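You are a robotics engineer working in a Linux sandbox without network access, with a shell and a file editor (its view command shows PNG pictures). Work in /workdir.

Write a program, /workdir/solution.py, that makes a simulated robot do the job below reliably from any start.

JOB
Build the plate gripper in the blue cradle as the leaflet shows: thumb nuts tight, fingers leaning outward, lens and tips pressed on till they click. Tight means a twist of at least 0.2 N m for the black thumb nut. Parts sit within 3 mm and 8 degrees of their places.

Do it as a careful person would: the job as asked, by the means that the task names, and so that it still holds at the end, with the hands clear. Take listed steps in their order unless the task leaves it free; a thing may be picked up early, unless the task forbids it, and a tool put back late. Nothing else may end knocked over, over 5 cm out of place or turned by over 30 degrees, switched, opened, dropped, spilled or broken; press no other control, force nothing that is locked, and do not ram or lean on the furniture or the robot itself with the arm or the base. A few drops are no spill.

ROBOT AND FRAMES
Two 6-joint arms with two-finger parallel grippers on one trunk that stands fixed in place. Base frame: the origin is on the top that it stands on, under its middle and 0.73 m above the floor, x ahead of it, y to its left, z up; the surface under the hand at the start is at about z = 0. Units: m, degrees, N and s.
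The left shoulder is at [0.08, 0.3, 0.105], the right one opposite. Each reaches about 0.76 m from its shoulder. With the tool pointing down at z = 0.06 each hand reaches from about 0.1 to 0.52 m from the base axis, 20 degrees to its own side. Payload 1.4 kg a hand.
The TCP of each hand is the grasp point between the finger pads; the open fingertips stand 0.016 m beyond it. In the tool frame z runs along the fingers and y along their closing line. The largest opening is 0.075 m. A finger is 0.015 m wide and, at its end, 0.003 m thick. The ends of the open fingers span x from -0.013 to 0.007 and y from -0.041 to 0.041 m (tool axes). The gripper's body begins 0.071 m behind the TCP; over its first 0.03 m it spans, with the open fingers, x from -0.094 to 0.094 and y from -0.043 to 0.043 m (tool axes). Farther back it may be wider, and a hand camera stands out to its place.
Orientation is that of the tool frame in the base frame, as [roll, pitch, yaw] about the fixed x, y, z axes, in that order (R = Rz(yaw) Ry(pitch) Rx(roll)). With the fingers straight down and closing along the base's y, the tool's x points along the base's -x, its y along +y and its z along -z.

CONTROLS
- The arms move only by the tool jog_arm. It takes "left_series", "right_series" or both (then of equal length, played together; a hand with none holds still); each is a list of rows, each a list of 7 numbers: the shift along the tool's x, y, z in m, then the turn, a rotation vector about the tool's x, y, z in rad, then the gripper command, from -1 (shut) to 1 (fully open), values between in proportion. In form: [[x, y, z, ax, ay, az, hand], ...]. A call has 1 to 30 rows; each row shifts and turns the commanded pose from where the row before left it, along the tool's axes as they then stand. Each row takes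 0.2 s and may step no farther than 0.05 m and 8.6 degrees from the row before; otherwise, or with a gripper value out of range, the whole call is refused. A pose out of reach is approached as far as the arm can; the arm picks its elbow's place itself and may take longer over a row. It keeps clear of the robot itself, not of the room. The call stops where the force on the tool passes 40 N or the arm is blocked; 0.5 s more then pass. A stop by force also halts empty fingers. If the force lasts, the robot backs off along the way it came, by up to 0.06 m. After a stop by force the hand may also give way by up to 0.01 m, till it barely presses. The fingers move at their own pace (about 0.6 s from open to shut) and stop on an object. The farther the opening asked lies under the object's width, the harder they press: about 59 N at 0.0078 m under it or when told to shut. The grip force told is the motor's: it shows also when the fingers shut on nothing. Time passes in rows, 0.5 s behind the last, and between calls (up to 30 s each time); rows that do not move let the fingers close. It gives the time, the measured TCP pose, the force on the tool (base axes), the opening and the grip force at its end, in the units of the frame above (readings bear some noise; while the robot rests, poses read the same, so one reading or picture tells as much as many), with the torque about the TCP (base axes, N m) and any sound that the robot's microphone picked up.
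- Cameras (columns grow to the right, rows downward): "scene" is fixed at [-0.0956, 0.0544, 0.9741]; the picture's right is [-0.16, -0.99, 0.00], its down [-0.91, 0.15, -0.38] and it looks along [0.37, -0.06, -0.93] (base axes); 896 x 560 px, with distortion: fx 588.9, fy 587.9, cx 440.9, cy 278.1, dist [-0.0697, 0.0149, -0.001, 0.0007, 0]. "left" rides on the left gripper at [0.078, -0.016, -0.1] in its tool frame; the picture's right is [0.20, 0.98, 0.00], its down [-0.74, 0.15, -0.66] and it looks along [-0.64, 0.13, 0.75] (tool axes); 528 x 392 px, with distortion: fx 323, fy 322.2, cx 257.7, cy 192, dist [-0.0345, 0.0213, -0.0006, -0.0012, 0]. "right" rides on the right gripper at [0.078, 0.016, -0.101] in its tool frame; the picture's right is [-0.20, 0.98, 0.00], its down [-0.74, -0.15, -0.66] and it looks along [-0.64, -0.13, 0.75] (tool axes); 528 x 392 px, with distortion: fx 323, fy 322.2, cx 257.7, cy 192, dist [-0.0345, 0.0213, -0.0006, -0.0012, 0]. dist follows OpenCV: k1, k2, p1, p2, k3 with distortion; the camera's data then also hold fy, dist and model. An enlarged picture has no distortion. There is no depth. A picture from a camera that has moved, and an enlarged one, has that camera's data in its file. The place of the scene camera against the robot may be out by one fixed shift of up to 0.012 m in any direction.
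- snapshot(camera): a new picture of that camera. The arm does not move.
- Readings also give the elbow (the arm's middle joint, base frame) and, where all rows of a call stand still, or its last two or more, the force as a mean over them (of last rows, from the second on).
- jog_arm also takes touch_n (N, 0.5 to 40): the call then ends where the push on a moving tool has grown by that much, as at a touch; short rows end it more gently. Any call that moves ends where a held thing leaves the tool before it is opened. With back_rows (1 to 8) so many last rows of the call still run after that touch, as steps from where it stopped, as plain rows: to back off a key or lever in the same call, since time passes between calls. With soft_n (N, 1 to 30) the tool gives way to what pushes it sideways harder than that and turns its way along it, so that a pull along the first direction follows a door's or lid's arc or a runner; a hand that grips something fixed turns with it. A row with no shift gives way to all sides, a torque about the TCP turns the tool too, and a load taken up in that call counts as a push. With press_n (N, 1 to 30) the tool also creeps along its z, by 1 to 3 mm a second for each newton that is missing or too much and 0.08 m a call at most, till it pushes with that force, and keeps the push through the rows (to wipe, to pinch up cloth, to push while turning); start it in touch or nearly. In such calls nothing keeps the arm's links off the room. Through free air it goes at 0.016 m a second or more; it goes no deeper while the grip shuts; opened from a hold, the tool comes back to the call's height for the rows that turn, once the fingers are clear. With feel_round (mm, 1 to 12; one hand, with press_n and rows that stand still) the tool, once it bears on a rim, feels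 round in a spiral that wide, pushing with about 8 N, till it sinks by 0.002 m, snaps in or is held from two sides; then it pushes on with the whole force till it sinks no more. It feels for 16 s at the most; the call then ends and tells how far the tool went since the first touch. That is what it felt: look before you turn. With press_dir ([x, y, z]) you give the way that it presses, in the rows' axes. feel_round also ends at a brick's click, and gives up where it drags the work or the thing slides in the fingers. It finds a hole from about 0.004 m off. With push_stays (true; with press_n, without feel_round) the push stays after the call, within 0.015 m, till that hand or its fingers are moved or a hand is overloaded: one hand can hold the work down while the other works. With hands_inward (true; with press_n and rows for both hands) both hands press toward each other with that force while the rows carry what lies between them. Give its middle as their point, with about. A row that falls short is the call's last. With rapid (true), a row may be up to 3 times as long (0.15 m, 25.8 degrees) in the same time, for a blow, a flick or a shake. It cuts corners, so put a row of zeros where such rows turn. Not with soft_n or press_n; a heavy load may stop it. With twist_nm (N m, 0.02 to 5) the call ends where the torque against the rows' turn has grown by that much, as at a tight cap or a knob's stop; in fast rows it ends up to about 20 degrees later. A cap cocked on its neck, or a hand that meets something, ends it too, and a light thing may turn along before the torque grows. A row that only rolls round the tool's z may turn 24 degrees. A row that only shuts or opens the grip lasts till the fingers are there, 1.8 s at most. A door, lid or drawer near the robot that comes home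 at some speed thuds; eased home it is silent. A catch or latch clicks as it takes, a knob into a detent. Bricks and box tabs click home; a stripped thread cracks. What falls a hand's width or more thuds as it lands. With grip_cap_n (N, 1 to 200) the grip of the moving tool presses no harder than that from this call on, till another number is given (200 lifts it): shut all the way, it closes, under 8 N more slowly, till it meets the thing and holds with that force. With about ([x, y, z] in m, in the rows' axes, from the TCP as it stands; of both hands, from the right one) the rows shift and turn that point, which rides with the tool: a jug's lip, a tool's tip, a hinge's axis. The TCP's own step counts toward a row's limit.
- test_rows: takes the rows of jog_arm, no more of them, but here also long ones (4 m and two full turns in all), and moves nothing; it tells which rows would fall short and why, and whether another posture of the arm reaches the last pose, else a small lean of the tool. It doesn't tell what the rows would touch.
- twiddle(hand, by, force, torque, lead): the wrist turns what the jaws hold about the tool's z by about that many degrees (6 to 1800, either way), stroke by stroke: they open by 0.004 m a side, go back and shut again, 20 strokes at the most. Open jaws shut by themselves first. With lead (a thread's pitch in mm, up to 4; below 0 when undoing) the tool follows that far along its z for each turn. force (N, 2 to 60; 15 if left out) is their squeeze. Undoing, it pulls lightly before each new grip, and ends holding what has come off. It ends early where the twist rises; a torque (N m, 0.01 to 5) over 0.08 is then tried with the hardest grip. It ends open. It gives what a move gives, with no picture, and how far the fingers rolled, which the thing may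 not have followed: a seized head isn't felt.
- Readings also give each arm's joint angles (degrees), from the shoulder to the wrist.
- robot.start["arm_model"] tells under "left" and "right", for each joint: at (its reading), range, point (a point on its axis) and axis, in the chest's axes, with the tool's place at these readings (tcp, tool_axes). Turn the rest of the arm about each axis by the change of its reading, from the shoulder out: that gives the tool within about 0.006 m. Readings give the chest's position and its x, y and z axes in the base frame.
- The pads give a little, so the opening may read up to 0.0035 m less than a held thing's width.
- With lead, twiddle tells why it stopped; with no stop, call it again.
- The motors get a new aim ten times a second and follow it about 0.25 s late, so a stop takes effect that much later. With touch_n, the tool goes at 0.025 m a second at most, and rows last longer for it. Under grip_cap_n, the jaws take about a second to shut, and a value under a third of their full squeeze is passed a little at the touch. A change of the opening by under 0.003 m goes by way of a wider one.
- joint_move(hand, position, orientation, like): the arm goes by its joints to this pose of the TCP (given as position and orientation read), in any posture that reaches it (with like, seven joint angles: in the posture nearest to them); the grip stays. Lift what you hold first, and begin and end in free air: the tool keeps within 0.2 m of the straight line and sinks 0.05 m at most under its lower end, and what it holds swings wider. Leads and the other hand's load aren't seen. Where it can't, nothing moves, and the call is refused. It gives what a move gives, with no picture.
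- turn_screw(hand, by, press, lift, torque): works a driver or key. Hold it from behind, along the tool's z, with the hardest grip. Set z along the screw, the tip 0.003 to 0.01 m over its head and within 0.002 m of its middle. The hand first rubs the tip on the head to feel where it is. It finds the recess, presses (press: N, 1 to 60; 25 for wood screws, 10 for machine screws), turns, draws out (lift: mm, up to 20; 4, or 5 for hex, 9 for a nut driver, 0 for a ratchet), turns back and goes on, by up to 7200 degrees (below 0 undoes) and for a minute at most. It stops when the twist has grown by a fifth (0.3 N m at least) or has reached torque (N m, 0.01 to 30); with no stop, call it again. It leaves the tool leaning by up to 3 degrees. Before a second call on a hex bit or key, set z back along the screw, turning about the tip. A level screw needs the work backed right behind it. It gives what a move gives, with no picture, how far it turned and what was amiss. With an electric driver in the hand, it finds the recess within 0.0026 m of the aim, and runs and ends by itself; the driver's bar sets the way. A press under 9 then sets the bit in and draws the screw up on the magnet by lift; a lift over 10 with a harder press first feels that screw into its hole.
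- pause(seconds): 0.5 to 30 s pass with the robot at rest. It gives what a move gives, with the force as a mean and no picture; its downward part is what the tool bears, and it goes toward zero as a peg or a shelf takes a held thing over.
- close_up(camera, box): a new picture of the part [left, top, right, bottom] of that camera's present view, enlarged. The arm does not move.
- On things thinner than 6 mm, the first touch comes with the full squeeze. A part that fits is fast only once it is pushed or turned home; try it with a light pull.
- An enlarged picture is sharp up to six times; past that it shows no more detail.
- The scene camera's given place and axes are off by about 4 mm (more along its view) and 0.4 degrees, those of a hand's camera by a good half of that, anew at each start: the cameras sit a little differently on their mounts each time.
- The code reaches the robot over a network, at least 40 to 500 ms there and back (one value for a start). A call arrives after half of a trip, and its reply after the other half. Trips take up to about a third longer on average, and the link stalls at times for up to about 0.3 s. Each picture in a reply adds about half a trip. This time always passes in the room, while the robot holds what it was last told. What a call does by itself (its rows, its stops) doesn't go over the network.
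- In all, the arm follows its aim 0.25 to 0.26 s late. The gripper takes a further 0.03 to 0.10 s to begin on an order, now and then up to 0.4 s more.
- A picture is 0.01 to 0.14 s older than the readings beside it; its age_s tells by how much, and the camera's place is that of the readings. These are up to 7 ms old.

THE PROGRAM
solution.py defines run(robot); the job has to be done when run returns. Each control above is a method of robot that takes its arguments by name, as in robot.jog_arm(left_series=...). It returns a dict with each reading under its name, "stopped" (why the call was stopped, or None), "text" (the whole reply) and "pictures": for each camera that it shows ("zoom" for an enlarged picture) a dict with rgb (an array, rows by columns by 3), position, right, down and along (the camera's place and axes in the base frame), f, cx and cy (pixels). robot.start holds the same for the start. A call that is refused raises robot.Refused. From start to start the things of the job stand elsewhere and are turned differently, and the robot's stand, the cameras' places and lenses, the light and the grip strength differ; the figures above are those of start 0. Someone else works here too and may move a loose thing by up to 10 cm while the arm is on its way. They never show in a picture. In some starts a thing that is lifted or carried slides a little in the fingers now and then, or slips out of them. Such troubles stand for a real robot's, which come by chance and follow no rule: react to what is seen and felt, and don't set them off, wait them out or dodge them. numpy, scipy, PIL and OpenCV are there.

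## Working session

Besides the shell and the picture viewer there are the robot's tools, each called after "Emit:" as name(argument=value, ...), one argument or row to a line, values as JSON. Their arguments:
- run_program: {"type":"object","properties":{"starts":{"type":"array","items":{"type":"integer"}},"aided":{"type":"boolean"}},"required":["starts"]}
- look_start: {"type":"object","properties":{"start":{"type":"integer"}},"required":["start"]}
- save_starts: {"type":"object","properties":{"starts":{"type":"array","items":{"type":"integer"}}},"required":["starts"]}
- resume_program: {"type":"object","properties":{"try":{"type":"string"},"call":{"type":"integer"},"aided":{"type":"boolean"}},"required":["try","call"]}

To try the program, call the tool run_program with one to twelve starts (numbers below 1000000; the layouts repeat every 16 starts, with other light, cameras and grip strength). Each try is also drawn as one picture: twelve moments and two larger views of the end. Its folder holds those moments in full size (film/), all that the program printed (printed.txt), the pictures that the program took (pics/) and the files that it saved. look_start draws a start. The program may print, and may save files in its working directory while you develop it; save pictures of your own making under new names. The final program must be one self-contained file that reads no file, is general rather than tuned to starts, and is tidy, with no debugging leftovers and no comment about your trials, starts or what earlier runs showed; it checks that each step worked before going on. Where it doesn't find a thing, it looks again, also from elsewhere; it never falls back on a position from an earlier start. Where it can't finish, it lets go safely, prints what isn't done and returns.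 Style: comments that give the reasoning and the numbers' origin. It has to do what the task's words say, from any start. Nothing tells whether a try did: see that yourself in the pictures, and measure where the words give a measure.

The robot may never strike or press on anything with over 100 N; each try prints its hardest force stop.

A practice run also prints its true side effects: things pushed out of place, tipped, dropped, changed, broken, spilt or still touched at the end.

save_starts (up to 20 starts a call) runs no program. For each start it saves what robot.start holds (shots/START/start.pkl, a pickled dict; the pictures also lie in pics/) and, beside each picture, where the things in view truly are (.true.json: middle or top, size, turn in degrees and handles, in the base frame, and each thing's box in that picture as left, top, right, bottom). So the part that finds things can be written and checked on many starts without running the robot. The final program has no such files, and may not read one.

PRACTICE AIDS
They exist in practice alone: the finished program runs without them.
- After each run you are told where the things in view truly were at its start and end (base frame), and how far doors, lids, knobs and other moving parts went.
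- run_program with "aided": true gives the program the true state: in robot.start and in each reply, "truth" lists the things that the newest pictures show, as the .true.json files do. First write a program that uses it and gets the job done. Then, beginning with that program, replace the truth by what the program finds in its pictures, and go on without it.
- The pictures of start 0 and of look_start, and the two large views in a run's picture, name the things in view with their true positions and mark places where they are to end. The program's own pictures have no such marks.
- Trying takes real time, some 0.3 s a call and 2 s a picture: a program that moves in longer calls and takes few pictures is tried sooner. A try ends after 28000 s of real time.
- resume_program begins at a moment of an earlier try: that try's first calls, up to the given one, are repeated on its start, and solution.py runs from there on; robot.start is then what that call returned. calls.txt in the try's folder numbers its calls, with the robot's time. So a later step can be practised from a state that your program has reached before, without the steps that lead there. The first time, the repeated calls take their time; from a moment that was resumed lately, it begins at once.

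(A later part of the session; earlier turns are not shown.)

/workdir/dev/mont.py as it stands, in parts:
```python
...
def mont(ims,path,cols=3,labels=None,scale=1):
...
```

View /workdir/pics/a.png

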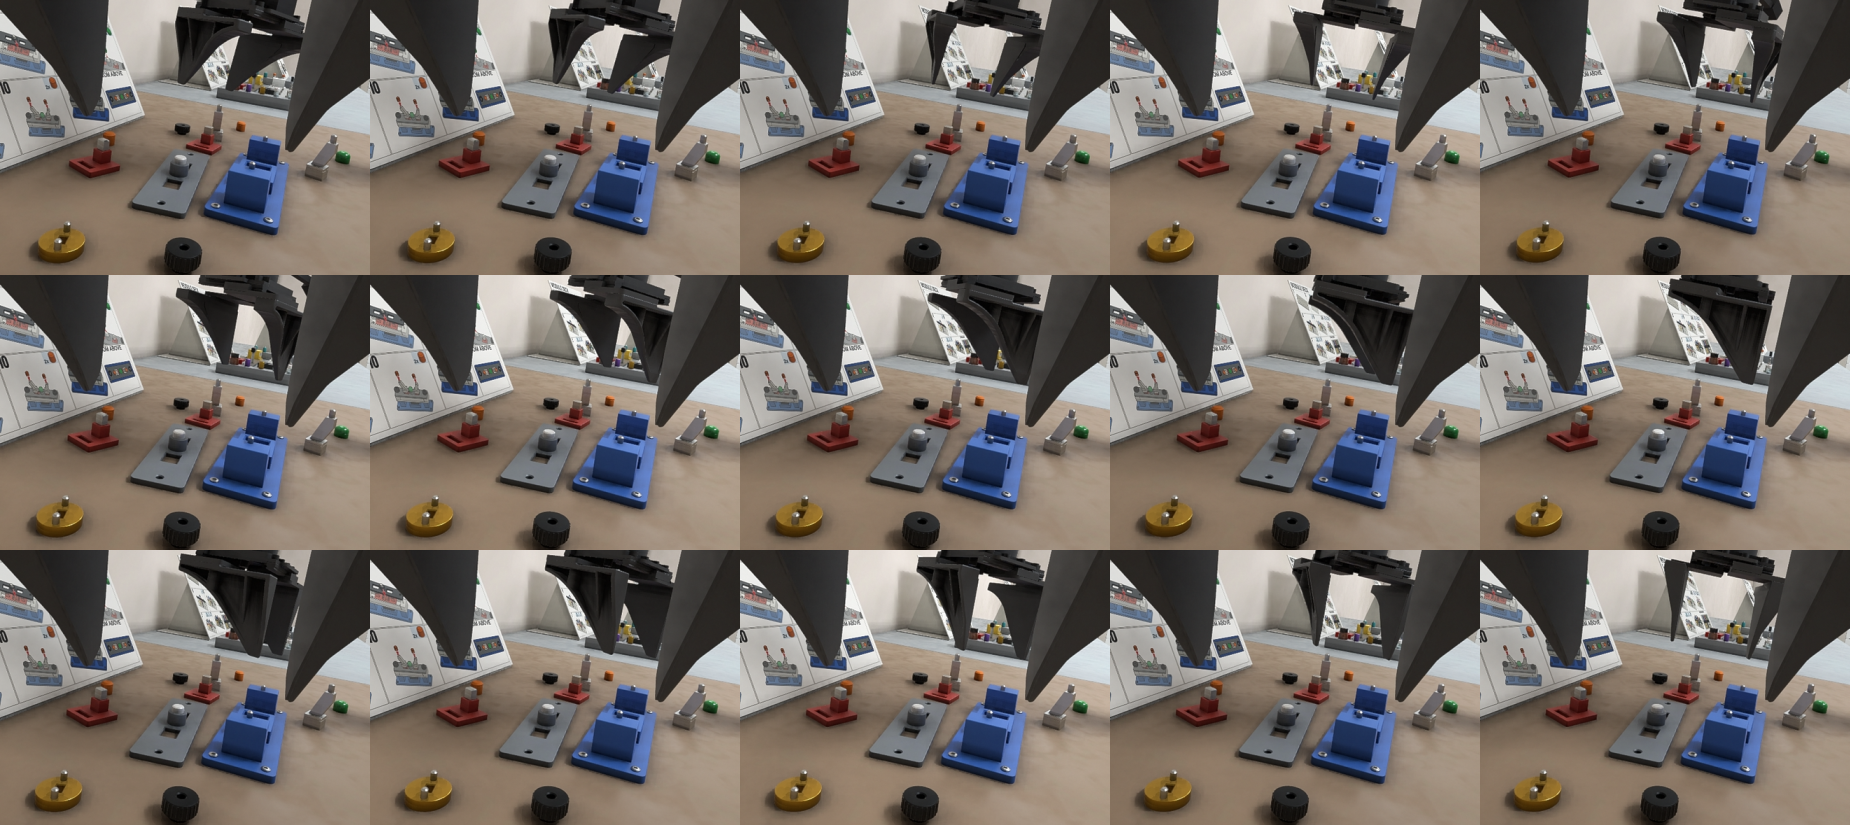

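```bash
cd /workdir; ls; ls dev runs; wc -l dev/*.py; cat dev/k0.py
```

```text
dev
pics
runs
shots
solution.py
start0
dev:
__pycache__
cal0.pkl
cal0.py
cal1.py
fit_cover.pkl
fit_cradle.pkl
fit_disc.pkl
fit_finger.pkl
fit_housing.pkl
fit_lens.pkl
fit_motor.pkl
fit_nut.pkl
fit_slider.pkl
fit_tip.pkl
fitdims.py
k0.py
m0.py
mont.py
shapes0.py
v0.py

runs:
002_start0
003_start0
004_start0
005_start0
006_start1
007_start0
   10 dev/cal0.py
   33 dev/cal1.py
   45 dev/fitdims.py
   58 dev/k0.py
   57 dev/m0.py
    9 dev/mont.py
   13 dev/shapes0.py
  133 dev/v0.py
  358 total
import numpy as np, cv2, pickle, time
from scipy.spatial.transform import Rotation as Rot
def rv(v): return cv2.Rodrigues(np.asarray(v,float))[0]
def vr(R): return Rot.from_matrix(R).as_rotvec()
def pose(R=None,p=(0,0,0)):
    T=np.eye(4); T[:3,3]=p
    if R is not None: T[:3,:3]=R
    return T
def inv(T): return pose(T[:3,:3].T,-T[:3,:3].T@T[:3,3])
def rz(a): return rv([0,0,a])
DOWN=np.diag([-1.,1,-1])
def read(r,h): return pose(Rot.from_euler('xyz',r[h+'_orientation'],degrees=True).as_matrix(),r[h+'_position'])
class Kin:
    def __init__(s,start,h):
        m=start['arm_model'][h]; J=[0,1,3,4,5,6]
        c=np.array([0,0,0.105])
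        s.at=np.radians(m['at'])[J]; s.rng=np.radians(m['range'])[J]
        s.pt=np.array(m['point'])[J]+c; s.ax=np.array(m['axis'])[J]; s.ax/=np.linalg.norm(s.ax,axis=1)[:,None]
        u,_,v=np.linalg.svd(np.array(m['tool_axes']).T)
        s.T0=pose(u@v,np.array(m['tcp'])+c)
    def fk(s,q,jac=False):
        T=np.eye(4); A=[];P=[]
        for i in range(6):
            A.append(T[:3,:3]@s.ax[i]); P.append(T[:3,:3]@s.pt[i]+T[:3,3])
            R=rv(s.ax[i]*(q[i]-s.at[i])); T=T@pose(R,s.pt[i]-R@s.pt[i])
        T=T@s.T0
        if not jac: return T
        A=np.array(A);P=np.array(P)
        return T,np.vstack([np.cross(A,T[:3,3]-P).T,A.T]),P,A
    def ik(s,T,q=None):
        q=(s.at if q is None else q).copy()
        for i in range(60):
            F,J,_,_=s.fk(q,True)
            e=np.r_[T[:3,3]-F[:3,3],vr(T[:3,:3]@F[:3,:3].T)]
            if np.abs(e).max()<1e-6: break
            W=np.array([1,1,1,.2,.2,.2]); Jw=J*W[:,None]
            d=np.linalg.solve(Jw.T@Jw+1e-6*np.eye(6),Jw.T@(e*W)); d*=min(1,.4/np.abs(d).max()); q+=d
        return q,np.abs(e).max()<1e-4 and (q>s.rng[:,0]+.03).all() and (q<s.rng[:,1]-.03).all()
def rows_between(A,B,g,step=.04,ang=.12):
    D=inv(A)@B; w=vr(D[:3,:3]); n=max(1,int(np.ceil(max(np.linalg.norm(D[:3,3])/step,np.linalg.norm(w)/ang))))
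    out=[];R=np.eye(3)
    for i in range(n):
        out.append([*(R.T@D[:3,3]/n),*(w/n),g]); R=R@rv(w/n)
    return [[float(x) for x in r] for r in out]
class Arm:
    def __init__(s,robot,h):
        s.r=robot;s.h=h;s.k=Kin(robot.start,h);s.last=robot.start;s.cmd=read(robot.start,h);s.g=1.
        p=robot.start['pictures'].get(h)
        if p: s.cam=inv(s.cmd)@pose(np.array([p['right'],p['down'],p['along']]).T,p['position'])
    def now(s): return read(s.last,s.h)
    def go(s,*Ts,still=1,**k):
        rows=[]
        for T in Ts: rows+=rows_between(s.cmd,T,s.g); s.cmd=T
        rows+=[[0,0,0,0,0,0,s.g]]*still
        for i in range(0,len(rows),30):
            s.last=s.r.jog_arm(**{s.h+'_series':rows[i:i+30]},**k)
            if s.last['stopped']: print('STOP',s.last['stopped'])
        return s.last
```

```bash
cd /workdir; cat dev/v0.py dev/m0.py dev/shapes0.py dev/mont.py
```

```text
from k0 import *
MM=1e-3
def rect(x,y,sx,sy,z,r=0):
    if not r: return np.array([[x+a*sx/2,y+b*sy/2,z] for a,b in((1,1),(-1,1),(-1,-1),(1,-1))])
    out=[]
    for k,(a,b) in enumerate(((1,1),(-1,1),(-1,-1),(1,-1))):
        for t in np.radians(k*90+np.array([0,22.5,45,67.5,90])):
            out.append([x+a*(sx/2-r)+r*np.cos(t),y+b*(sy/2-r)+r*np.sin(t),z])
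    return np.array(out)
def ring(x,y,d,z):
    n=32 if d>10.7 else 16
    t=np.arange(n)*2*np.pi/n; r=d/2*(1+(np.pi/n)**2/3)
    return np.c_[x+r*np.cos(t),y+r*np.sin(t),np.full(n,float(z))]
def unit(v): return v/np.maximum(np.linalg.norm(v,axis=-1,keepdims=True),1e-12)
class Shape:
    def __init__(s,lofts,spacing,counts=None):
        E=[];planes=[];s.first=[];s.sign=[];s.lofts=lofts
        for secs,sign,rho in lofts:
            S=np.array(secs)*MM; nx=np.roll(S,-1,1)
            N=unit(np.cross(nx[1:]-S[:-1],S[1:]-nx[:-1]))
            up=np.tile([0,0,1.],(S.shape[1],1))
            for i in range(len(S)):
                below=sign*N[i-1] if i else -up*sign
                above=sign*N[i] if i<len(N) else up
                E.append(np.c_[S[i],nx[i],below,above,np.full(len(up),rho*MM)])
            for i in range(len(N)):
                E.append(np.c_[S[i],S[i+1],sign*np.roll(N[i],1,0),sign*N[i],np.full(len(up),rho*MM)])
                s.first.append(sum(map(len,planes))); s.sign.append(sign)
                planes.append(np.r_[np.c_[N[i],(N[i]*S[i]).sum(1)],[[0,0,-1,-S[i,0,2]],[0,0,1,S[i+1,0,2]]]])
        s.planes=np.concatenate(planes); s.sign=np.array(s.sign)
        E=np.concatenate(E); L=np.linalg.norm(E[:,3:6]-E[:,:3],axis=1)
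        s.counts=np.maximum(1,np.round(L/(spacing*MM))).astype(int) if counts is None else counts
        i=np.repeat(np.arange(len(E)),s.counts); t=np.concatenate([(np.arange(c)+.5)/c for c in s.counts])
        s.P=E[i,:3]+t[:,None]*(E[i,3:6]-E[i,:3]); s.D=unit(E[i,3:6]-E[i,:3]); s.N1=E[i,6:9]; s.N2=E[i,9:12]; s.rho=E[i,12]
        s.len=(L/s.counts)[i]/(spacing*MM); s.cos=(s.N1*s.N2).sum(1); s.crease=s.cos<.89
        s.centre=(s.P.min(0)+s.P.max(0))/2
    def depth(s,X,c):
        """length of material between points X and the eye c"""
        n,d=s.planes[:,:3].astype(np.float32),s.planes[:,3].astype(np.float32)
        a=X.astype(np.float32)@n.T-d; b=(n@c.astype(np.float32)-d)[None]
        den=a-b; den[np.abs(den)<1e-9]=1e-9
        t=a/den
        lo=np.maximum.reduceat(np.where(den>0,t,0),s.first,1).clip(0,1)
        hi=np.minimum.reduceat(np.where(den>0,1,t),s.first,1).clip(0,1)
        return (np.maximum(hi-lo,0)@s.sign)*np.linalg.norm(X-c,axis=1)
    def points(s,c,i):
        v=unit(c-s.P[i]); N1,N2=s.N1[i],s.N2[i]; f1=(N1*v).sum(1); f2=(N2*v).sum(1)
        n=np.where((f1*f2<0)[:,None],np.abs(f2)[:,None]*N1+np.abs(f1)[:,None]*N2,N1+N2)
        return s.P[i]+s.rho[i,None]*(unit(n)-(N1+N2)/np.maximum(1+s.cos[i,None],.3))
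    def visible(s,c):
        v=c-s.P; f1=(s.N1*v).sum(1)>0; f2=(s.N2*v).sum(1)>0
        i=np.flatnonzero(np.where(s.crease,f1|f2,f1^f2))
        i=i[s.depth(s.P[i]+unit(s.N1[i]+s.N2[i])*.1*MM,c)<.15*MM]
        return i,(f1^f2)[i]
class View:
    def __init__(s,pic):
        s.rgb=pic['rgb']; s.f=pic['f']; s.c=np.array([pic['cx'],pic['cy']],float)
        L=np.log(s.rgb.astype(np.float32)+25)
        s.F=L@np.array([[.33,.8,-.45],[.34,-.8,-.45],[.33,0,.9]],np.float32)
        s.G={}
    def grad(s,b):
        if b not in s.G:
            F=cv2.GaussianBlur(s.F,(0,0),b); k=np.sqrt(b*b+.6)*2.5/8
            s.G[b]=(cv2.Sobel(F,cv2.CV_32F,1,0,scale=k),cv2.Sobel(F,cv2.CV_32F,0,1,scale=k))
        return s.G[b]
    def px(s,X): return X[...,:2]/X[...,2:]*s.f+s.c
    def inside(s,u,m=2): return (u[:,0]>m)&(u[:,1]>m)&(u[:,0]<s.rgb.shape[1]-1-m)&(u[:,1]<s.rgb.shape[0]-1-m)
    def peaks(s,u,n,R,b=.7):
        k=np.arange(-R-1,R+2); m=(u[:,None]+k[None,:,None]*n[:,None]).astype(np.float32)
        gx,gy=(cv2.remap(g,m,None,cv2.INTER_LINEAR) for g in s.grad(b))
        n=n.astype(np.float32); nx,ny=n[:,0,None,None],n[:,1,None,None]
        a=((gx*nx+gy*ny)**2).sum(2); t=((gx*ny-gy*nx)**2).sum(2); g=np.sqrt(a)
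        l,c,r=g[:,:-2],g[:,1:-1],g[:,2:]
        top=(c>=l)&(c>r); d=k[1:-1]+np.where(top,.5*(l-r)/np.minimum(l-2*c+r,-1e-9),0)
        return d,top*(c*c/(c*c+.06**2))*(a/(a+t+1e-9))[:,1:-1]**6
def move(T,X): return X@T[:3,:3].T+T[:3,3]
def outline(shape,T,view,hiders=()):
    c=inv(T)[:3,3]; i,sil=shape.visible(c); X=move(T,shape.points(c,i))
    ok=(X[:,2]>.02)&view.inside(view.px(X))
    for sh,U in hiders:
        j=np.flatnonzero(ok); W=inv(U); ok[j]=sh.depth(move(W,X[j]),W[:3,3])<.3*MM
    return i[ok],sil[ok]
def geometry(shape,T,view,i):
    X=move(T,shape.points(inv(T)[:3,3],i)); D=shape.D[i]@T[:3,:3].T
    t=D[:,:2]-X[:,:2]/X[:,2:]*D[:,2:]; l=np.linalg.norm(t,axis=1); t=unit(t); n=np.c_[-t[:,1],t[:,0]]
    g=np.c_[n,-(n*X[:,:2]).sum(1)/X[:,2]]*view.f/X[:,2:]
    J=np.c_[g,np.cross(X-move(T,shape.centre),g)]
    return view.px(X),n,J,np.minimum(l*shape.len[i],1.3),g
def nudge(T,o,x):
    R=rv(x[3:]); return pose(R,o-R@o+x[:3])@T
def match(d,s,r,sig):
    w=s*np.exp(-.5*((d-r[:,None])/sig)**2); W=w.sum(1)
    return (w*d).sum(1)/(W+1e-9),W/(W+.15)
def fit(shape,T,view,info,sigs=(8,5,3,2,1.3,.9),hiders=(),T0=None):
    T0=T if T0 is None else T0
    for sig in sigs:
        i,sil=outline(shape,T,view,hiders)
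        if len(i)<8: return T,0,None
        u,n,J,wl,_=geometry(shape,T,view,i); d,s=view.peaks(u,n,int(2.5*sig+2),.7 if sig<2.5 else 1.3)
        o=move(T,shape.centre); e=np.r_[o-move(T0,shape.centre),vr(T[:3,:3]@T0[:3,:3].T)]; x=np.zeros(6)
        for it in range(6):
            m,w=match(d,s,J@x,sig); w=w*wl*.25/sig**2; H=(J*w[:,None]).T@J+info
            x=np.linalg.solve(H,J.T@(w*m)-info@e)
        T=nudge(T,o,x)
    sc=((s*np.exp(-.5*((d-(J@x)[:,None])/1.)**2)).max(1)*wl).sum()/wl.sum()
    return T,sc,H
def response(view,b):
    gx,gy=view.grad(b); xx,xy,yy=(gx*gx).sum(2),(gx*gy).sum(2),(gy*gy).sum(2); t=xx+yy+1e-9
    out=[]
    for a in np.arange(8)*np.pi/8:
        c,s=np.cos(a),np.sin(a); p=(xx*c*c+2*xy*c*s+yy*s*s).astype(np.float32)
        out.append(p/(p+.08**2)*(p/t)**3)
    return out
def slide(shape,T,view,R,hiders=(),k=3):
    i,sil=outline(shape,T,view,hiders)
    if len(i)<8: return T,0
    u,n,J,wl,_=geometry(shape,T,view,i)
    if not hasattr(view,'resp'): view.resp=[cv2.resize(cv2.GaussianBlur(cv2.dilate(r,np.ones((3,3))),(0,0),2),None,fx=1/k,fy=1/k,interpolation=cv2.INTER_AREA) for r in response(view,1.3)]
    r=R//k; P=[np.pad(x,r+1) for x in view.resp]; S=np.zeros((2*r+1,2*r+1),np.float32)
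    b=np.round(np.arctan2(n[:,1],n[:,0])/np.pi*8).astype(int)%8; q=((u+.5)/k).astype(int)+1
    for (x,y),bb,w in zip(q,b,wl*(1+sil)): S+=w*P[bb][y:y+2*r+1,x:x+2*r+1]
    y,x=np.unravel_index(S.argmax(),S.shape); o=move(T,shape.centre)
    o2=np.r_[(view.px(o)+k*np.array([x-r,y-r])-view.c)/view.f,1]
    return pose(rv(np.cross(unit(o),unit(o2))))@T,S.max()/(wl*(1+sil)).sum()
def draw(shape,T,view,im=None,hiders=(),col=(0,255,0),k=2):
    im=cv2.resize(view.rgb,None,fx=k,fy=k,interpolation=cv2.INTER_CUBIC) if im is None else im
    i,sil=outline(shape,T,view,hiders)
    if len(i):
        u,n,J,wl,_=geometry(shape,T,view,i)
        for p in ((u+.5)*k-.5): cv2.circle(im,(int(round(p[0]*8)),int(round(p[1]*8))),6,col,-1,cv2.LINE_AA,3)
    return im
def campose(p): 
    u,_,v=np.linalg.svd(np.array([p['right'],p['down'],p['along']]).T); return pose(u@v,p['position'])
from v0 import *
def box(x,y,sx,sy,z0,z1,r=0,ch=0,rho=0):
    s=[rect(x,y,sx,sy,z0,r),rect(x,y,sx,sy,z1-ch,r)]
    if ch: s.append(rect(x,y,sx-2*ch,sy-2*ch,z1,r))
    return s,1,rho
def peg(x,d,z0,z1,ch=0,rho=0,y=0):
    s=[ring(x,y,d,z0),ring(x,y,d,z1-ch)]
    if ch: s.append(s[1]*[0,0,0]+np.c_[x+(s[1][:,0]-x)*(d-2*ch)/d,y+(s[1][:,1]-y)*(d-2*ch)/d,np.full(len(s[1]),z1)])
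    return s,1,rho
def lathe(prof,x=0,sign=1,rho=0,y=0):
    b=ring(0,0,max(d for d,z in prof),0)/max(d for d,z in prof)
    return [b*d+[x,y,z] for d,z in prof],sign,rho
def bore(x,d,z0,z1,ch): return lathe([(d,z0),(d,z1-ch),(d+2*ch,z1)],x,-1)
def slot(x,sx,sy,z0,z1,ch=0):
    s=[rect(x,0,sx,sy,z0),rect(x,0,sx,sy,z1-ch)]
    if ch: s.append(rect(x,0,sx+2*ch,sy+2*ch,z1))
    return s,-1,0
class P(dict):
    __getattr__=dict.__getitem__
def cradle(p):
    L=[box(0,0,p.L,p.W,0,p.h,5,rho=.6),box(0,0,p.fx,p.fy,p.h,p.fz,1.5,rho=.5),slot(0,p.ix,p.iy,p.iz,p.fz,p.ic)]
    for s in(1,-1):
        L+=[box(s*p.bx,0,p.bl,p.bw,p.h,p.bz,rho=.6),peg(s*p.px,p.pd,p.bz,p.pz,1.1)]
        L+=[peg(s*p.sx,p.sd,p.h,p.sz,y=t*p.sy) for t in(1,-1)]
    return L
def motor(p):
    return [box(0,0,p.L,p.W,0,p.z1,rho=.8),box(0,0,p.L-p.i,p.W-p.i,p.z1,p.z2,rho=.8),box(0,0,p.L,p.W,p.z2,p.h,rho=.8),peg(0,p.bd,p.h,p.bz,p.bc),box(0,0,p.sx,p.sy,p.bz,p.H,ch=p.sc)]
def housing(p):
    L=[box(0,0,p.L,p.W,0,p.h,4,rho=.6),slot(0,p.cx,p.cy,p.lz,p.h),slot(0,p.cx,p.ly,p.fz,p.lz),bore(0,p.hd,0,p.fz,1)]
    for s in(1,-1): L+=[peg(s*p.sx,p.sd,p.h,p.H,1),bore(s*p.px,p.pd,0,p.fz,1)]
    return L
def cover(p):
    L=[box(0,0,p.L,p.W,0,p.h,4,rho=.6),peg(0,p.bd,p.h,p.bz,p.bc),peg(0,p.ld,p.bz,p.H,p.lc)]
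    for s in(1,-1): L+=[slot(s*p.wx,p.wl,p.ww,0,p.h,p.wc),bore(s*p.sx,p.sd,0,p.h,1)]
    return L
def disc(p): return [peg(0,p.d,0,p.h,rho=.4),slot(0,p.sx,p.sy,0,p.h,p.sc)]+[peg(s*p.px,p.pd,p.h,p.H,p.pc) for s in(1,-1)]
def slider(p): return [box(0,0,p.L,p.W,0,p.h,2,rho=.5),slot(p.sx,p.sl,p.sw,0,p.h,p.sc),box(p.px,0,p.pl,p.pw,p.h,p.pz,ch=p.pc),box(p.px,0,p.tl,p.tw,p.pz,p.H,ch=p.tc)]
def finger(p):
    t=(p.z1-p.h)/(p.z2-p.h); a0,a2,b0,b2=p.a0,p.x1-p.l1/2,p.b0,p.x1+p.l1/2; a1=a0+t*(a2-a0)
    sec=lambda a,b,z: rect((a+b)/2,0,b-a,p.w0,z)
    return [box(0,0,p.L,p.W,0,p.z0,2,rho=.4),box(0,0,p.L,p.W,p.z0,p.h,2,rho=.7),([sec(a0,b0,p.h),sec(a1,b2,p.z1),sec(a2,b2,p.z2)],1,.8),peg(p.x1,p.pd,p.z2,p.H,p.pc)]
def nut(p): return [peg(0,p.bd,0,p.z0),lathe([(p.dr,p.z0),(p.dr,p.z1),(p.d,p.z1+.3),(p.d,p.H)],rho=.3),bore(0,p.hd,0,p.H,p.hc)]
def tip(p): return [lathe([(p.d,0),(p.d,p.z0)]),lathe([(p.d,p.z0),(p.d,p.z1),(p.d1,p.H)])]
def lens(p): return [lathe([(p.d,0),(p.d,p.z0)]),lathe([(p.d,p.z0),(p.d,p.z1),(p.d2,p.z2),(p.d3,p.z3),(p.d4,p.z4),(p.d5,p.H)])]
PAR=dict(
 cradle=(cradle,2.5,P(L=200,W=70,h=8,fx=60,fy=44,fz=22,ix=45,iy=29,iz=8,ic=1.2,bx=67,bl=26,bw=40,bz=42,px=60,pd=6,pz=49,sx=91,sy=25,sd=9,sz=9.5),['L']),
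 motor=(motor,1.2,P(L=44,W=28,z1=6,z2=27,i=0,h=34,bd=16,bz=39,bc=1.2,sx=9,sy=5,H=50,sc=1.2),['L','W','H','i']),
 housing=(housing,2.5,P(L=180,W=52,h=24,cx=132,cy=44,lz=17,ly=36,fz=7,hd=17,sx=78,sd=6,H=40,px=60,pd=7),['L','H']),
 cover=(cover,2.,P(L=180,W=52,h=6,bd=22,bz=20,bc=0,ld=14,H=27,lc=1,wx=29,wl=24,ww=17,wc=1,sx=78,sd=7),['L','bc','lc','wc']),
 disc=(disc,.8,P(d=32,h=8,sx=9.7,sy=5.7,sc=.8,px=11.5,pd=5,H=15,pc=1),['d']),
 slider=(slider,1.,P(L=42,W=43,h=7,sx=-12,sl=6,sw=24,sc=1,px=9,pl=14,pw=16,pz=22,pc=1,tl=8,tw=12,H=34,tc=1.2),['L']),
 finger=(finger,1.,P(L=24,W=24,z0=14,h=17,a0=-8,b0=8,w0=14,x1=14,l1=12,z1=42,z2=53,pd=8,H=64,pc=1.2),['L','W']),
 nut=(nut,.8,P(bd=14,z0=5,d=24,dr=24.6,z1=15,H=16,hd=6.5,hc=.8),['H','d','bd']),
 tip=(tip,.8,P(d=17,z0=12,z1=15,d1=12,H=17.5),['d']),
 lens=(lens,.8,P(d=22,z0=9,z1=11.5,d2=21,z2=13.3,d3=18.6,z3=15,d4=13,z4=16.4,d5=6,H=17),['d','H','d2','d3','d4','d5']))
def build(n,p=None,counts=None):
    f,sp,q,_=PAR[n]; return Shape(f(q if p is None else p),sp,counts)
from m0 import *
def lift(L,z=.4):
    return [([np.where((s[:,2:]==0)&(np.arange(3)==2),z,s) for s in secs],sg,rho) for secs,sg,rho in L]
def nut(p): return [peg(0,14,0,4),peg(0,24,4.2,16,rho=.3),bore(0,6.5,0,16,.75)]
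D=dict(cradle=(cradle,2.5,P(L=200,W=70,h=8,fx=60,fy=44,fz=22,ix=44.8,iy=28.8,iz=8.5,ic=1.4,bx=67,bl=25.9,bw=39.8,bz=42.1,px=60,pd=5.9,pz=49.2,sx=91,sy=25,sd=8.6,sz=9.5)),
 motor=(motor,1.2,P(L=44,W=28,z1=6.1,z2=27.3,i=0,h=34,bd=15.9,bz=39.4,bc=1.2,sx=9,sy=5,H=50.2,sc=1.05)),
 housing=(housing,2.5,P(L=180,W=52,h=24.4,cx=132,cy=43.8,lz=17,ly=35.6,fz=7.9,hd=16.9,sx=78,sd=5.6,H=40.2,px=60,pd=6.9)),
 cover=(cover,2.,P(L=180,W=52,h=6,bd=22,bz=19.8,bc=0,ld=14,H=27.1,lc=1,wx=29,wl=24.9,ww=17.4,wc=1,sx=78,sd=6.7)),
 disc=(disc,.8,P(d=32,h=8,sx=9.7,sy=5.7,sc=.8,px=11.5,pd=5,H=15.2,pc=1)),
 slider=(slider,1.,P(L=42,W=42.6,h=7,sx=-12,sl=6,sw=24,sc=.95,px=9,pl=14,pw=16,pz=22,pc=.8,tl=8,tw=12,H=34,tc=1.2)),
 finger=(finger,1.,P(L=24,W=24,z0=13,h=17,a0=-7.85,b0=7.85,w0=13.9,x1=14,l1=12,z1=40.6,z2=52.6,pd=7.9,H=63.9,pc=1.2)),
 nut=(nut,.8,P()),tip=(tip,.8,P(d=17,z0=12.5,z1=15,d1=12,H=17.6)),lens=(lens,.8,P(d=22,z0=9.2,z1=11.4,d2=20.9,z2=13,d3=18.4,z3=14.9,d4=13,z4=16.4,d5=6,H=17)))
SH={k:Shape(lift(f(p)),sp) for k,(f,sp,p) in D.items()}
import sys,numpy as np,cv2
def mont(ims,path,cols=3,labels=None,scale=1):
    ims=[cv2.resize(i,None,fx=scale,fy=scale,interpolation=cv2.INTER_AREA if scale<1 else cv2.INTER_CUBIC) if scale!=1 else i for i in ims]
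    h=max(i.shape[0] for i in ims); w=max(i.shape[1] for i in ims); rows=(len(ims)+cols-1)//cols
    M=np.zeros((rows*h,cols*w,3),np.uint8)
    for k,i in enumerate(ims):
        y,x=k//cols*h,k%cols*w; M[y:y+i.shape[0],x:x+i.shape[1]]=i
        if labels: cv2.putText(M,str(labels[k]),(x+4,y+16),0,.5,(255,255,0),1,cv2.LINE_AA)
    cv2.imwrite(path,M[...,::-1])
```

```bash
cd /workdir; cat dev/cal1.py; cat solution.py; ls shots/0 shots/0/pics; ls start0 start0/pics
```

```text
from k0 import *
from scipy.optimize import least_squares
np.set_printoptions(precision=2,suppress=True,linewidth=200)
D=pickle.load(open('cal0.pkl','rb')); _,_,S=pickle.load(open('../runs/005_start0/log.pkl','rb'))
K={h:Kin(S,h) for h in('left','right')}
for d in D:
    h=d['h'];k=K[h]; T=read(d['read'],h); d['q']=k.ik(T,np.radians(d['read'][h+'_joint angles'])[[0,1,3,4,5,6]])[0]; d['M']=inv(T)@d['C']
    d['qc']=k.ik(d['cmd'],d['q'])[0]
    F,J,Pt,A=k.fk(d['q'],True)
    ms=[(1.5,(Pt[1]+Pt[2])/2,1),(1.,(Pt[2]+Pt[3])/2,2),(.45,Pt[4],3),(.4,Pt[5],4),(.7,F[:3,3]-.1*F[:3,2],5)]
    d['tau']=np.array([sum(A[j]@np.cross(p-Pt[j],[0,0,-9.81*m]) for m,p,n in ms if n>=j) for j in range(6)])
def tw(x): return pose(rv(x[3:]),x[:3])
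def res(x,use):
    W=pose(rz(x[2]),[x[0],x[1],0]); R=[]
    for d in D:
        y=x[3:].reshape(2,-1)[int(d['h']=='right')]; k=K[d['h']]
        q=d['q']+y[:6]+use[0]*y[12:18]*d['tau']*.01+use[1]*y[18:24]*np.tanh((d['qc']-d['q'])/.004)+use[2]*y[24:30]*(d['q']-k.at)+use[4]*y[36:42]*np.tanh(d['tau']/.1)
        T=tw(y[30:36]*use[3])@k.fk(q)@d['M']@tw(y[6:12]); P=inv(T)@W
        R.append(np.r_[(P[:3,3]-d['T'][:3,3])*1e3,np.degrees(vr(P[:3,:3]@d['T'][:3,:3].T))*4])
    return np.array(R)
pr=np.r_[[.1]*6,[.003]*3,[.005]*3,[1]*6,[.01]*6,[.02]*6,[.003]*3,[.01]*3,[.01]*6]
for use in([0,0,0,0,0],[1,0,0,0,0],[1,1,0,0,0],[1,0,1,0,0],[1,0,0,1,0],[1,0,0,0,1],[1,1,0,0,1]):
    x=np.r_[.297,-.112,np.radians(-93),np.zeros(84)]
    sc=np.r_[1,1,1,np.tile(pr,2)]; on=np.r_[[1]*3,np.tile(np.r_[[1]*12,np.repeat(use,6)],2)].astype(bool)
    for it in range(4):
        r=res(x,use).ravel()/.5; J=np.array([(res(x+1e-6*e,use).ravel()/.5-r)/1e-6 for e in np.eye(len(x))[on]]).T
        w=1/np.sqrt(1+r*r/4) if it else np.ones(len(r)); L=(1/sc**2)[on]; L[:3]=0
        x[on]-=np.linalg.solve((J.T*w)@J+np.diag(L),J.T@(w*r)+L*x[on])
    R=res(x,use)
    print(use,'rms',R.std(0)/[1,1,1,4,4,4],'cradle',x[:2]*1e3,np.degrees(x[2]))
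    for y in x[3:].reshape(2,-1):
        print('   off',np.degrees(y[:6]),'mount',y[6:9]*1e3,np.degrees(y[9:12]),*[v for u,v in zip(use,(y[12:18],np.degrees(y[18:24]),y[24:30]*100,np.r_[y[30:33]*1e3,np.degrees(y[33:36])],np.degrees(y[36:42]))) if u])
print(np.array([d['tau'] for d in D]).mean(0),np.array([d['tau'] for d in D]).std(0))
import sys; sys.path.insert(0,'/workdir/dev')
from k0 import *
def clean(r): return {k:v for k,v in r.items() if k not in('pictures','truth','text')}
def run(robot):
    np.set_printoptions(precision=1,suppress=True,linewidth=200)
    A={h:Arm(robot,h) for h in('left','right')}; log=[]; rng=np.random.default_rng(1); dyn=[]
    def jm(a,T):
        try:
            a.last=robot.joint_move(hand=a.h,position=[float(x) for x in T[:3,3]],orientation=[float(x) for x in Rot.from_matrix(T[:3,:3]).as_euler('xyz',degrees=True)]); a.cmd=T.copy()
            a.go(still=2); return True
        except robot.Refused as e: print('refused',e); return False
    a=A['right']; b=A['left']
    jm(b,pose(rz(-1.45)@DOWN@rv([0,-.75,0]),[.3,.17,.14]))
    q0=a.k.ik(pose(rz(.6)@DOWN,[0.30,-0.14,0.12]))[0]
    for roll in np.linspace(-112,112,15):
        q=q0.copy(); q[5]=np.radians(roll); a.go(a.k.fk(q),still=2)
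        r=robot.close_up(camera='left',box=[100,20,428,264]); log.append(dict(pic=r['pictures']['zoom'],read=clean(a.last)))
    jm(b,pose(DOWN,[.33,.4,.14]))
    T0=pose(rz(.6)@DOWN,[0.3,-0.12,0.12]); jm(a,T0); w=np.radians([.5,1.2,.85,.7,.75,.65])
    def jq(qs,still=1):
        a.go(*[a.k.fk(q) for q in qs],still=still); q=a.k.ik(a.now(),qs[-1])[0]; dyn.append((np.array(qs),q)); return q
    q=a.k.ik(a.now())[0]
    for mode in 'ABDE':
        print(mode); bias=np.zeros(6)
        for trial in range(6):
            T=T0.copy(); T[:3,3]+=rng.uniform(-.003,.003,3); qt=a.k.ik(T,q)[0]; out=[]; I=np.zeros(6); c=a.k.ik(a.cmd,q)[0]
            for it in range(5):
                e=qt-q
                if mode=='A':
                    far=np.abs(e)>np.radians(.06); same=np.sign(c-q)==np.sign(e)
                    c=np.where(far,np.where(same&(np.abs(c-q)>.6*w),c+1.2*e,qt+np.sign(e)*w*.65),c); q=jq([c])
                if mode=='B':
                    q=jq([qt+bias+w*1.5*(-1)**j*(1-j/10) for j in range(11)]); bias+=.5*(qt-q)
                if mode=='D':
                    s=np.array([1,1,1,-1,1,1]); q=jq([qt+bias-s*w*2,qt+bias-s*w*2,qt+bias,qt+bias+s*w]); bias+=.7*(qt-q)
                if mode=='E':
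                    s=np.array([1,1,1,-1,1,1]); q=jq([qt+bias-s*w*1.7,qt+bias-s*w*1.7]+[qt+bias+s*w*(.0+j/10+.3*(-1)**j*(1-j/10)) for j in range(1,11)]); bias+=.7*(qt-q)
                out.append((a.now()[:3,3]-T[:3,3])*1e3)
            print(*out)
    pickle.dump((log,dyn,robot.start),open('log.pkl','wb'))
shots/0:
pics
start.pkl

shots/0/pics:
000_left.json
000_left.png
000_left.true.json
000_right.json
000_right.png
000_right.true.json
000_scene.json
000_scene.png
000_scene.true.json
start0:
pics

start0/pics:
000_left.json
000_left.png
000_right.json
000_right.png
000_scene.json
000_scene.png
```

View /workdir/start0/pics/000_scene.png

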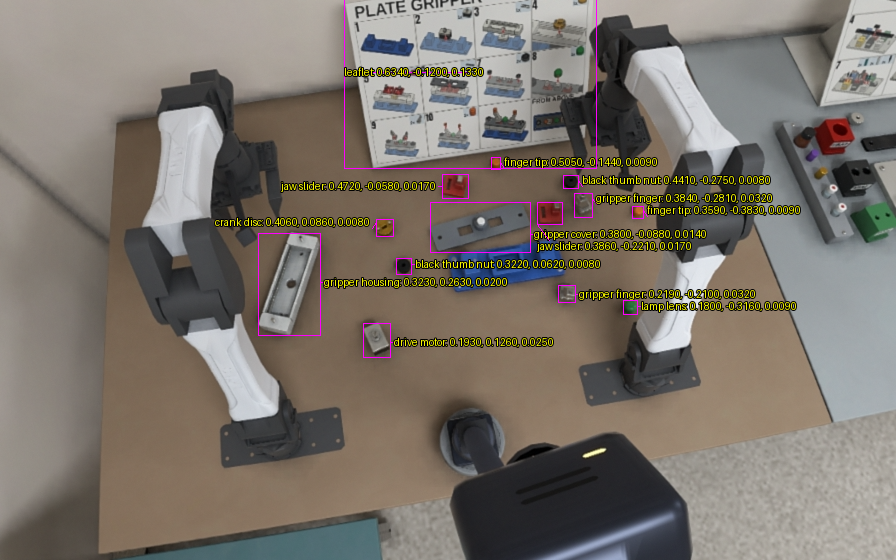

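```bash
cd /workdir; ls pics; ls runs/002_start0 runs/002_start0/pics runs/003_start0/pics | head -80; cat shots/0/pics/000_scene.true.json | head -60
```

```text
a.png
m0.png
m1.png
m2.png
m3.png
runs/002_start0:
calls.txt
film
film.png
pics
printed.txt
solution.py

runs/002_start0/pics:
000_left.json
000_left.png
000_right.json
000_right.png
000_scene.json
000_scene.png
001_zoom.json
001_zoom.png
002_zoom.json
002_zoom.png
003_zoom.json
003_zoom.png
004_zoom.json
004_zoom.png
005_zoom.json
005_zoom.png
006_zoom.json
006_zoom.png
007_zoom.json
007_zoom.png
008_zoom.json
008_zoom.png

runs/003_start0/pics:
000_left.json
000_left.png
000_right.json
000_right.png
000_scene.json
000_scene.png
039_right.json
039_right.png
040_zoom.json
040_zoom.png
042_zoom.json
042_zoom.png
{"time_s": 0.0, "things": [{"name": "drive motor", "centre": [0.193, 0.126, 0.025], "size": [0.044, 0.028, 0.05], "yaw": -164.0, "tilt": 0, "foot_top_z": [0.0, 0.05], "box": [363, 323, 390, 357]}, {"name": "gripper housing", "centre": [0.323, 0.263, 0.02], "size": [0.18, 0.052, 0.04], "yaw": -22.0, "tilt": 0, "foot_top_z": [0.0, 0.04], "box": [258, 233, 320, 335]}, {"name": "crank disc", "centre": [0.406, 0.086, 0.008], "size": [0.032, 0.032, 0.015], "yaw": 112.0, "tilt": 0, "foot_top_z": [0.0, 0.015], "box": [376, 219, 393, 236]}, {"name": "gripper cover", "centre": [0.38, -0.088, 0.014], "size": [0.18, 0.052, 0.027], "yaw": -82.0, "tilt": 0, "foot_top_z": [0.0, 0.027], "box": [430, 202, 530, 252]}, {"name": "jaw slider", "centre": [0.472, -0.058, 0.017], "size": [0.042, 0.043, 0.034], "yaw": -112.0, "tilt": 0, "foot_top_z": [0.0, 0.034], "box": [442, 174, 468, 198]}, {"name": "gripper finger", "centre": [0.384, -0.281, 0.032], "size": [0.032, 0.024, 0.063], "yaw": 104.0, "tilt": 0, "foot_top_z": [0.0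, 0.063], "box": [574, 193, 592, 217]}, {"name": "jaw slider", "centre": [0.386, -0.221, 0.017], "size": [0.042, 0.043, 0.034], "yaw": -98.0, "tilt": 0, "foot_top_z": [0.0, 0.034], "box": [537, 202, 562, 224]}, {"name": "gripper finger", "centre": [0.219, -0.21, 0.032], "size": [0.032, 0.024, 0.063], "yaw": 161.0, "tilt": 0, "foot_top_z": [0.0, 0.063], "box": [558, 285, 575, 302]}, {"name": "lamp lens", "centre": [0.18, -0.316, 0.009], "size": [0.022, 0.022, 0.017], "yaw": 111.0, "tilt": 0, "foot_top_z": [0.0, 0.017], "box": [623, 300, 637, 314]}, {"name": "black thumb nut", "centre": [0.322, 0.062, 0.008], "size": [0.025, 0.025, 0.016], "yaw": -141.0, "tilt": 0, "foot_top_z": [0.0, 0.016], "box": [396, 258, 411, 274]}, {"name": "finger tip", "centre": [0.359, -0.383, 0.009], "size": [0.017, 0.017, 0.018], "yaw": -60.0, "tilt": 0, "foot_top_z": [0.0, 0.018], "box": [632, 206, 643, 218]}, {"name": "black thumb nut", "centre": [0.441, -0.275, 0.008], "size": [0.025, 0.025, 0.016], "yaw": 70.0, "tilt": 0, "foot_top_z": [0.0, 0.016], "box": [563, 175, 578, 188]}, {"name": "finger tip", "centre": [0.505, -0.144, 0.009], "size": [0.017, 0.017, 0.018], "yaw": -67.0, "tilt": 0, "foot_top_z": [0.0, 0.018], "box": [491, 157, 500, 169]}, {"name": "leaflet", "centre": [0.634, -0.12, 0.133], "size": [0.42, 0.193, 0.265], "yaw": -90.0, "tilt": 0, "foot_top_z": [0.0, 0.265], "box": [344, -18, 596, 168]}]}
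```

```bash
cd /workdir/dev; export OPENBLAS_NUM_THREADS=1; python -c "
from mont import *
import glob,pickle
f=sorted(glob.glob('../runs/002_start0/pics/*zoom.png'))
ims=[cv2.imread(x)[...,::-1] for x in f]
print([i.shape for i in ims])
mont(ims[:6],'../pics/m0.png',2)
log,dyn,S=pickle.load(open('../runs/007_start0/log.pkl','rb'))
mont([l['pic']['rgb'] for l in log],'../pics/m1.png',4,list(range(15)),.8)
log,S=pickle.load(open('../runs/006_start1/log.pkl','rb'))
print([ (l.get('tag'),l.keys()) for l in log][:30])
"
```

```text
[(563, 896, 3), (563, 896, 3), (563, 896, 3), (563, 896, 3), (563, 896, 3), (563, 896, 3), (563, 896, 3), (563, 896, 3)]
[('side', dict_keys(['tag', 'h', 'pic', 'read'])), ('side', dict_keys(['tag', 'h', 'pic', 'read'])), ('side', dict_keys(['tag', 'h', 'pic', 'read'])), ('side', dict_keys(['tag', 'h', 'pic', 'read'])), ('side', dict_keys(['tag', 'h', 'pic', 'read'])), ('side', dict_keys(['tag', 'h', 'pic', 'read'])), ('own', dict_keys(['tag', 'h', 'pic', 'read'])), ('own2', dict_keys(['tag', 'h', 'pic', 'read'])), ('own', dict_keys(['tag', 'h', 'pic', 'read'])), ('own2', dict_keys(['tag', 'h', 'pic', 'read'])), ('own', dict_keys(['tag', 'h', 'pic', 'read'])), ('own2', dict_keys(['tag', 'h', 'pic', 'read'])), ('own', dict_keys(['tag', 'h', 'pic', 'read'])), ('own2', dict_keys(['tag', 'h', 'pic', 'read'])), ('own', dict_keys(['tag', 'h', 'pic', 'read'])), ('own2', dict_keys(['tag', 'h', 'pic', 'read'])), ('own', dict_keys(['tag', 'h', 'pic', 'read'])), ('own2', dict_keys(['tag', 'h', 'pic', 'read'])), ('own', dict_keys(['tag', 'h', 'pic', 'read'])), ('own2', dict_keys(['tag', 'h', 'pic', 'read'])), ('own', dict_keys(['tag', 'h', 'pic', 'read'])), ('own2', dict_keys(['tag', 'h', 'pic', 'read'])), ('own', dict_keys(['tag', 'h', 'pic', 'read'])), ('own2',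 dict_keys(['tag', 'h', 'pic', 'read'])), ('own', dict_keys(['tag', 'h', 'pic', 'read'])), ('own2', dict_keys(['tag', 'h', 'pic', 'read']))]
```

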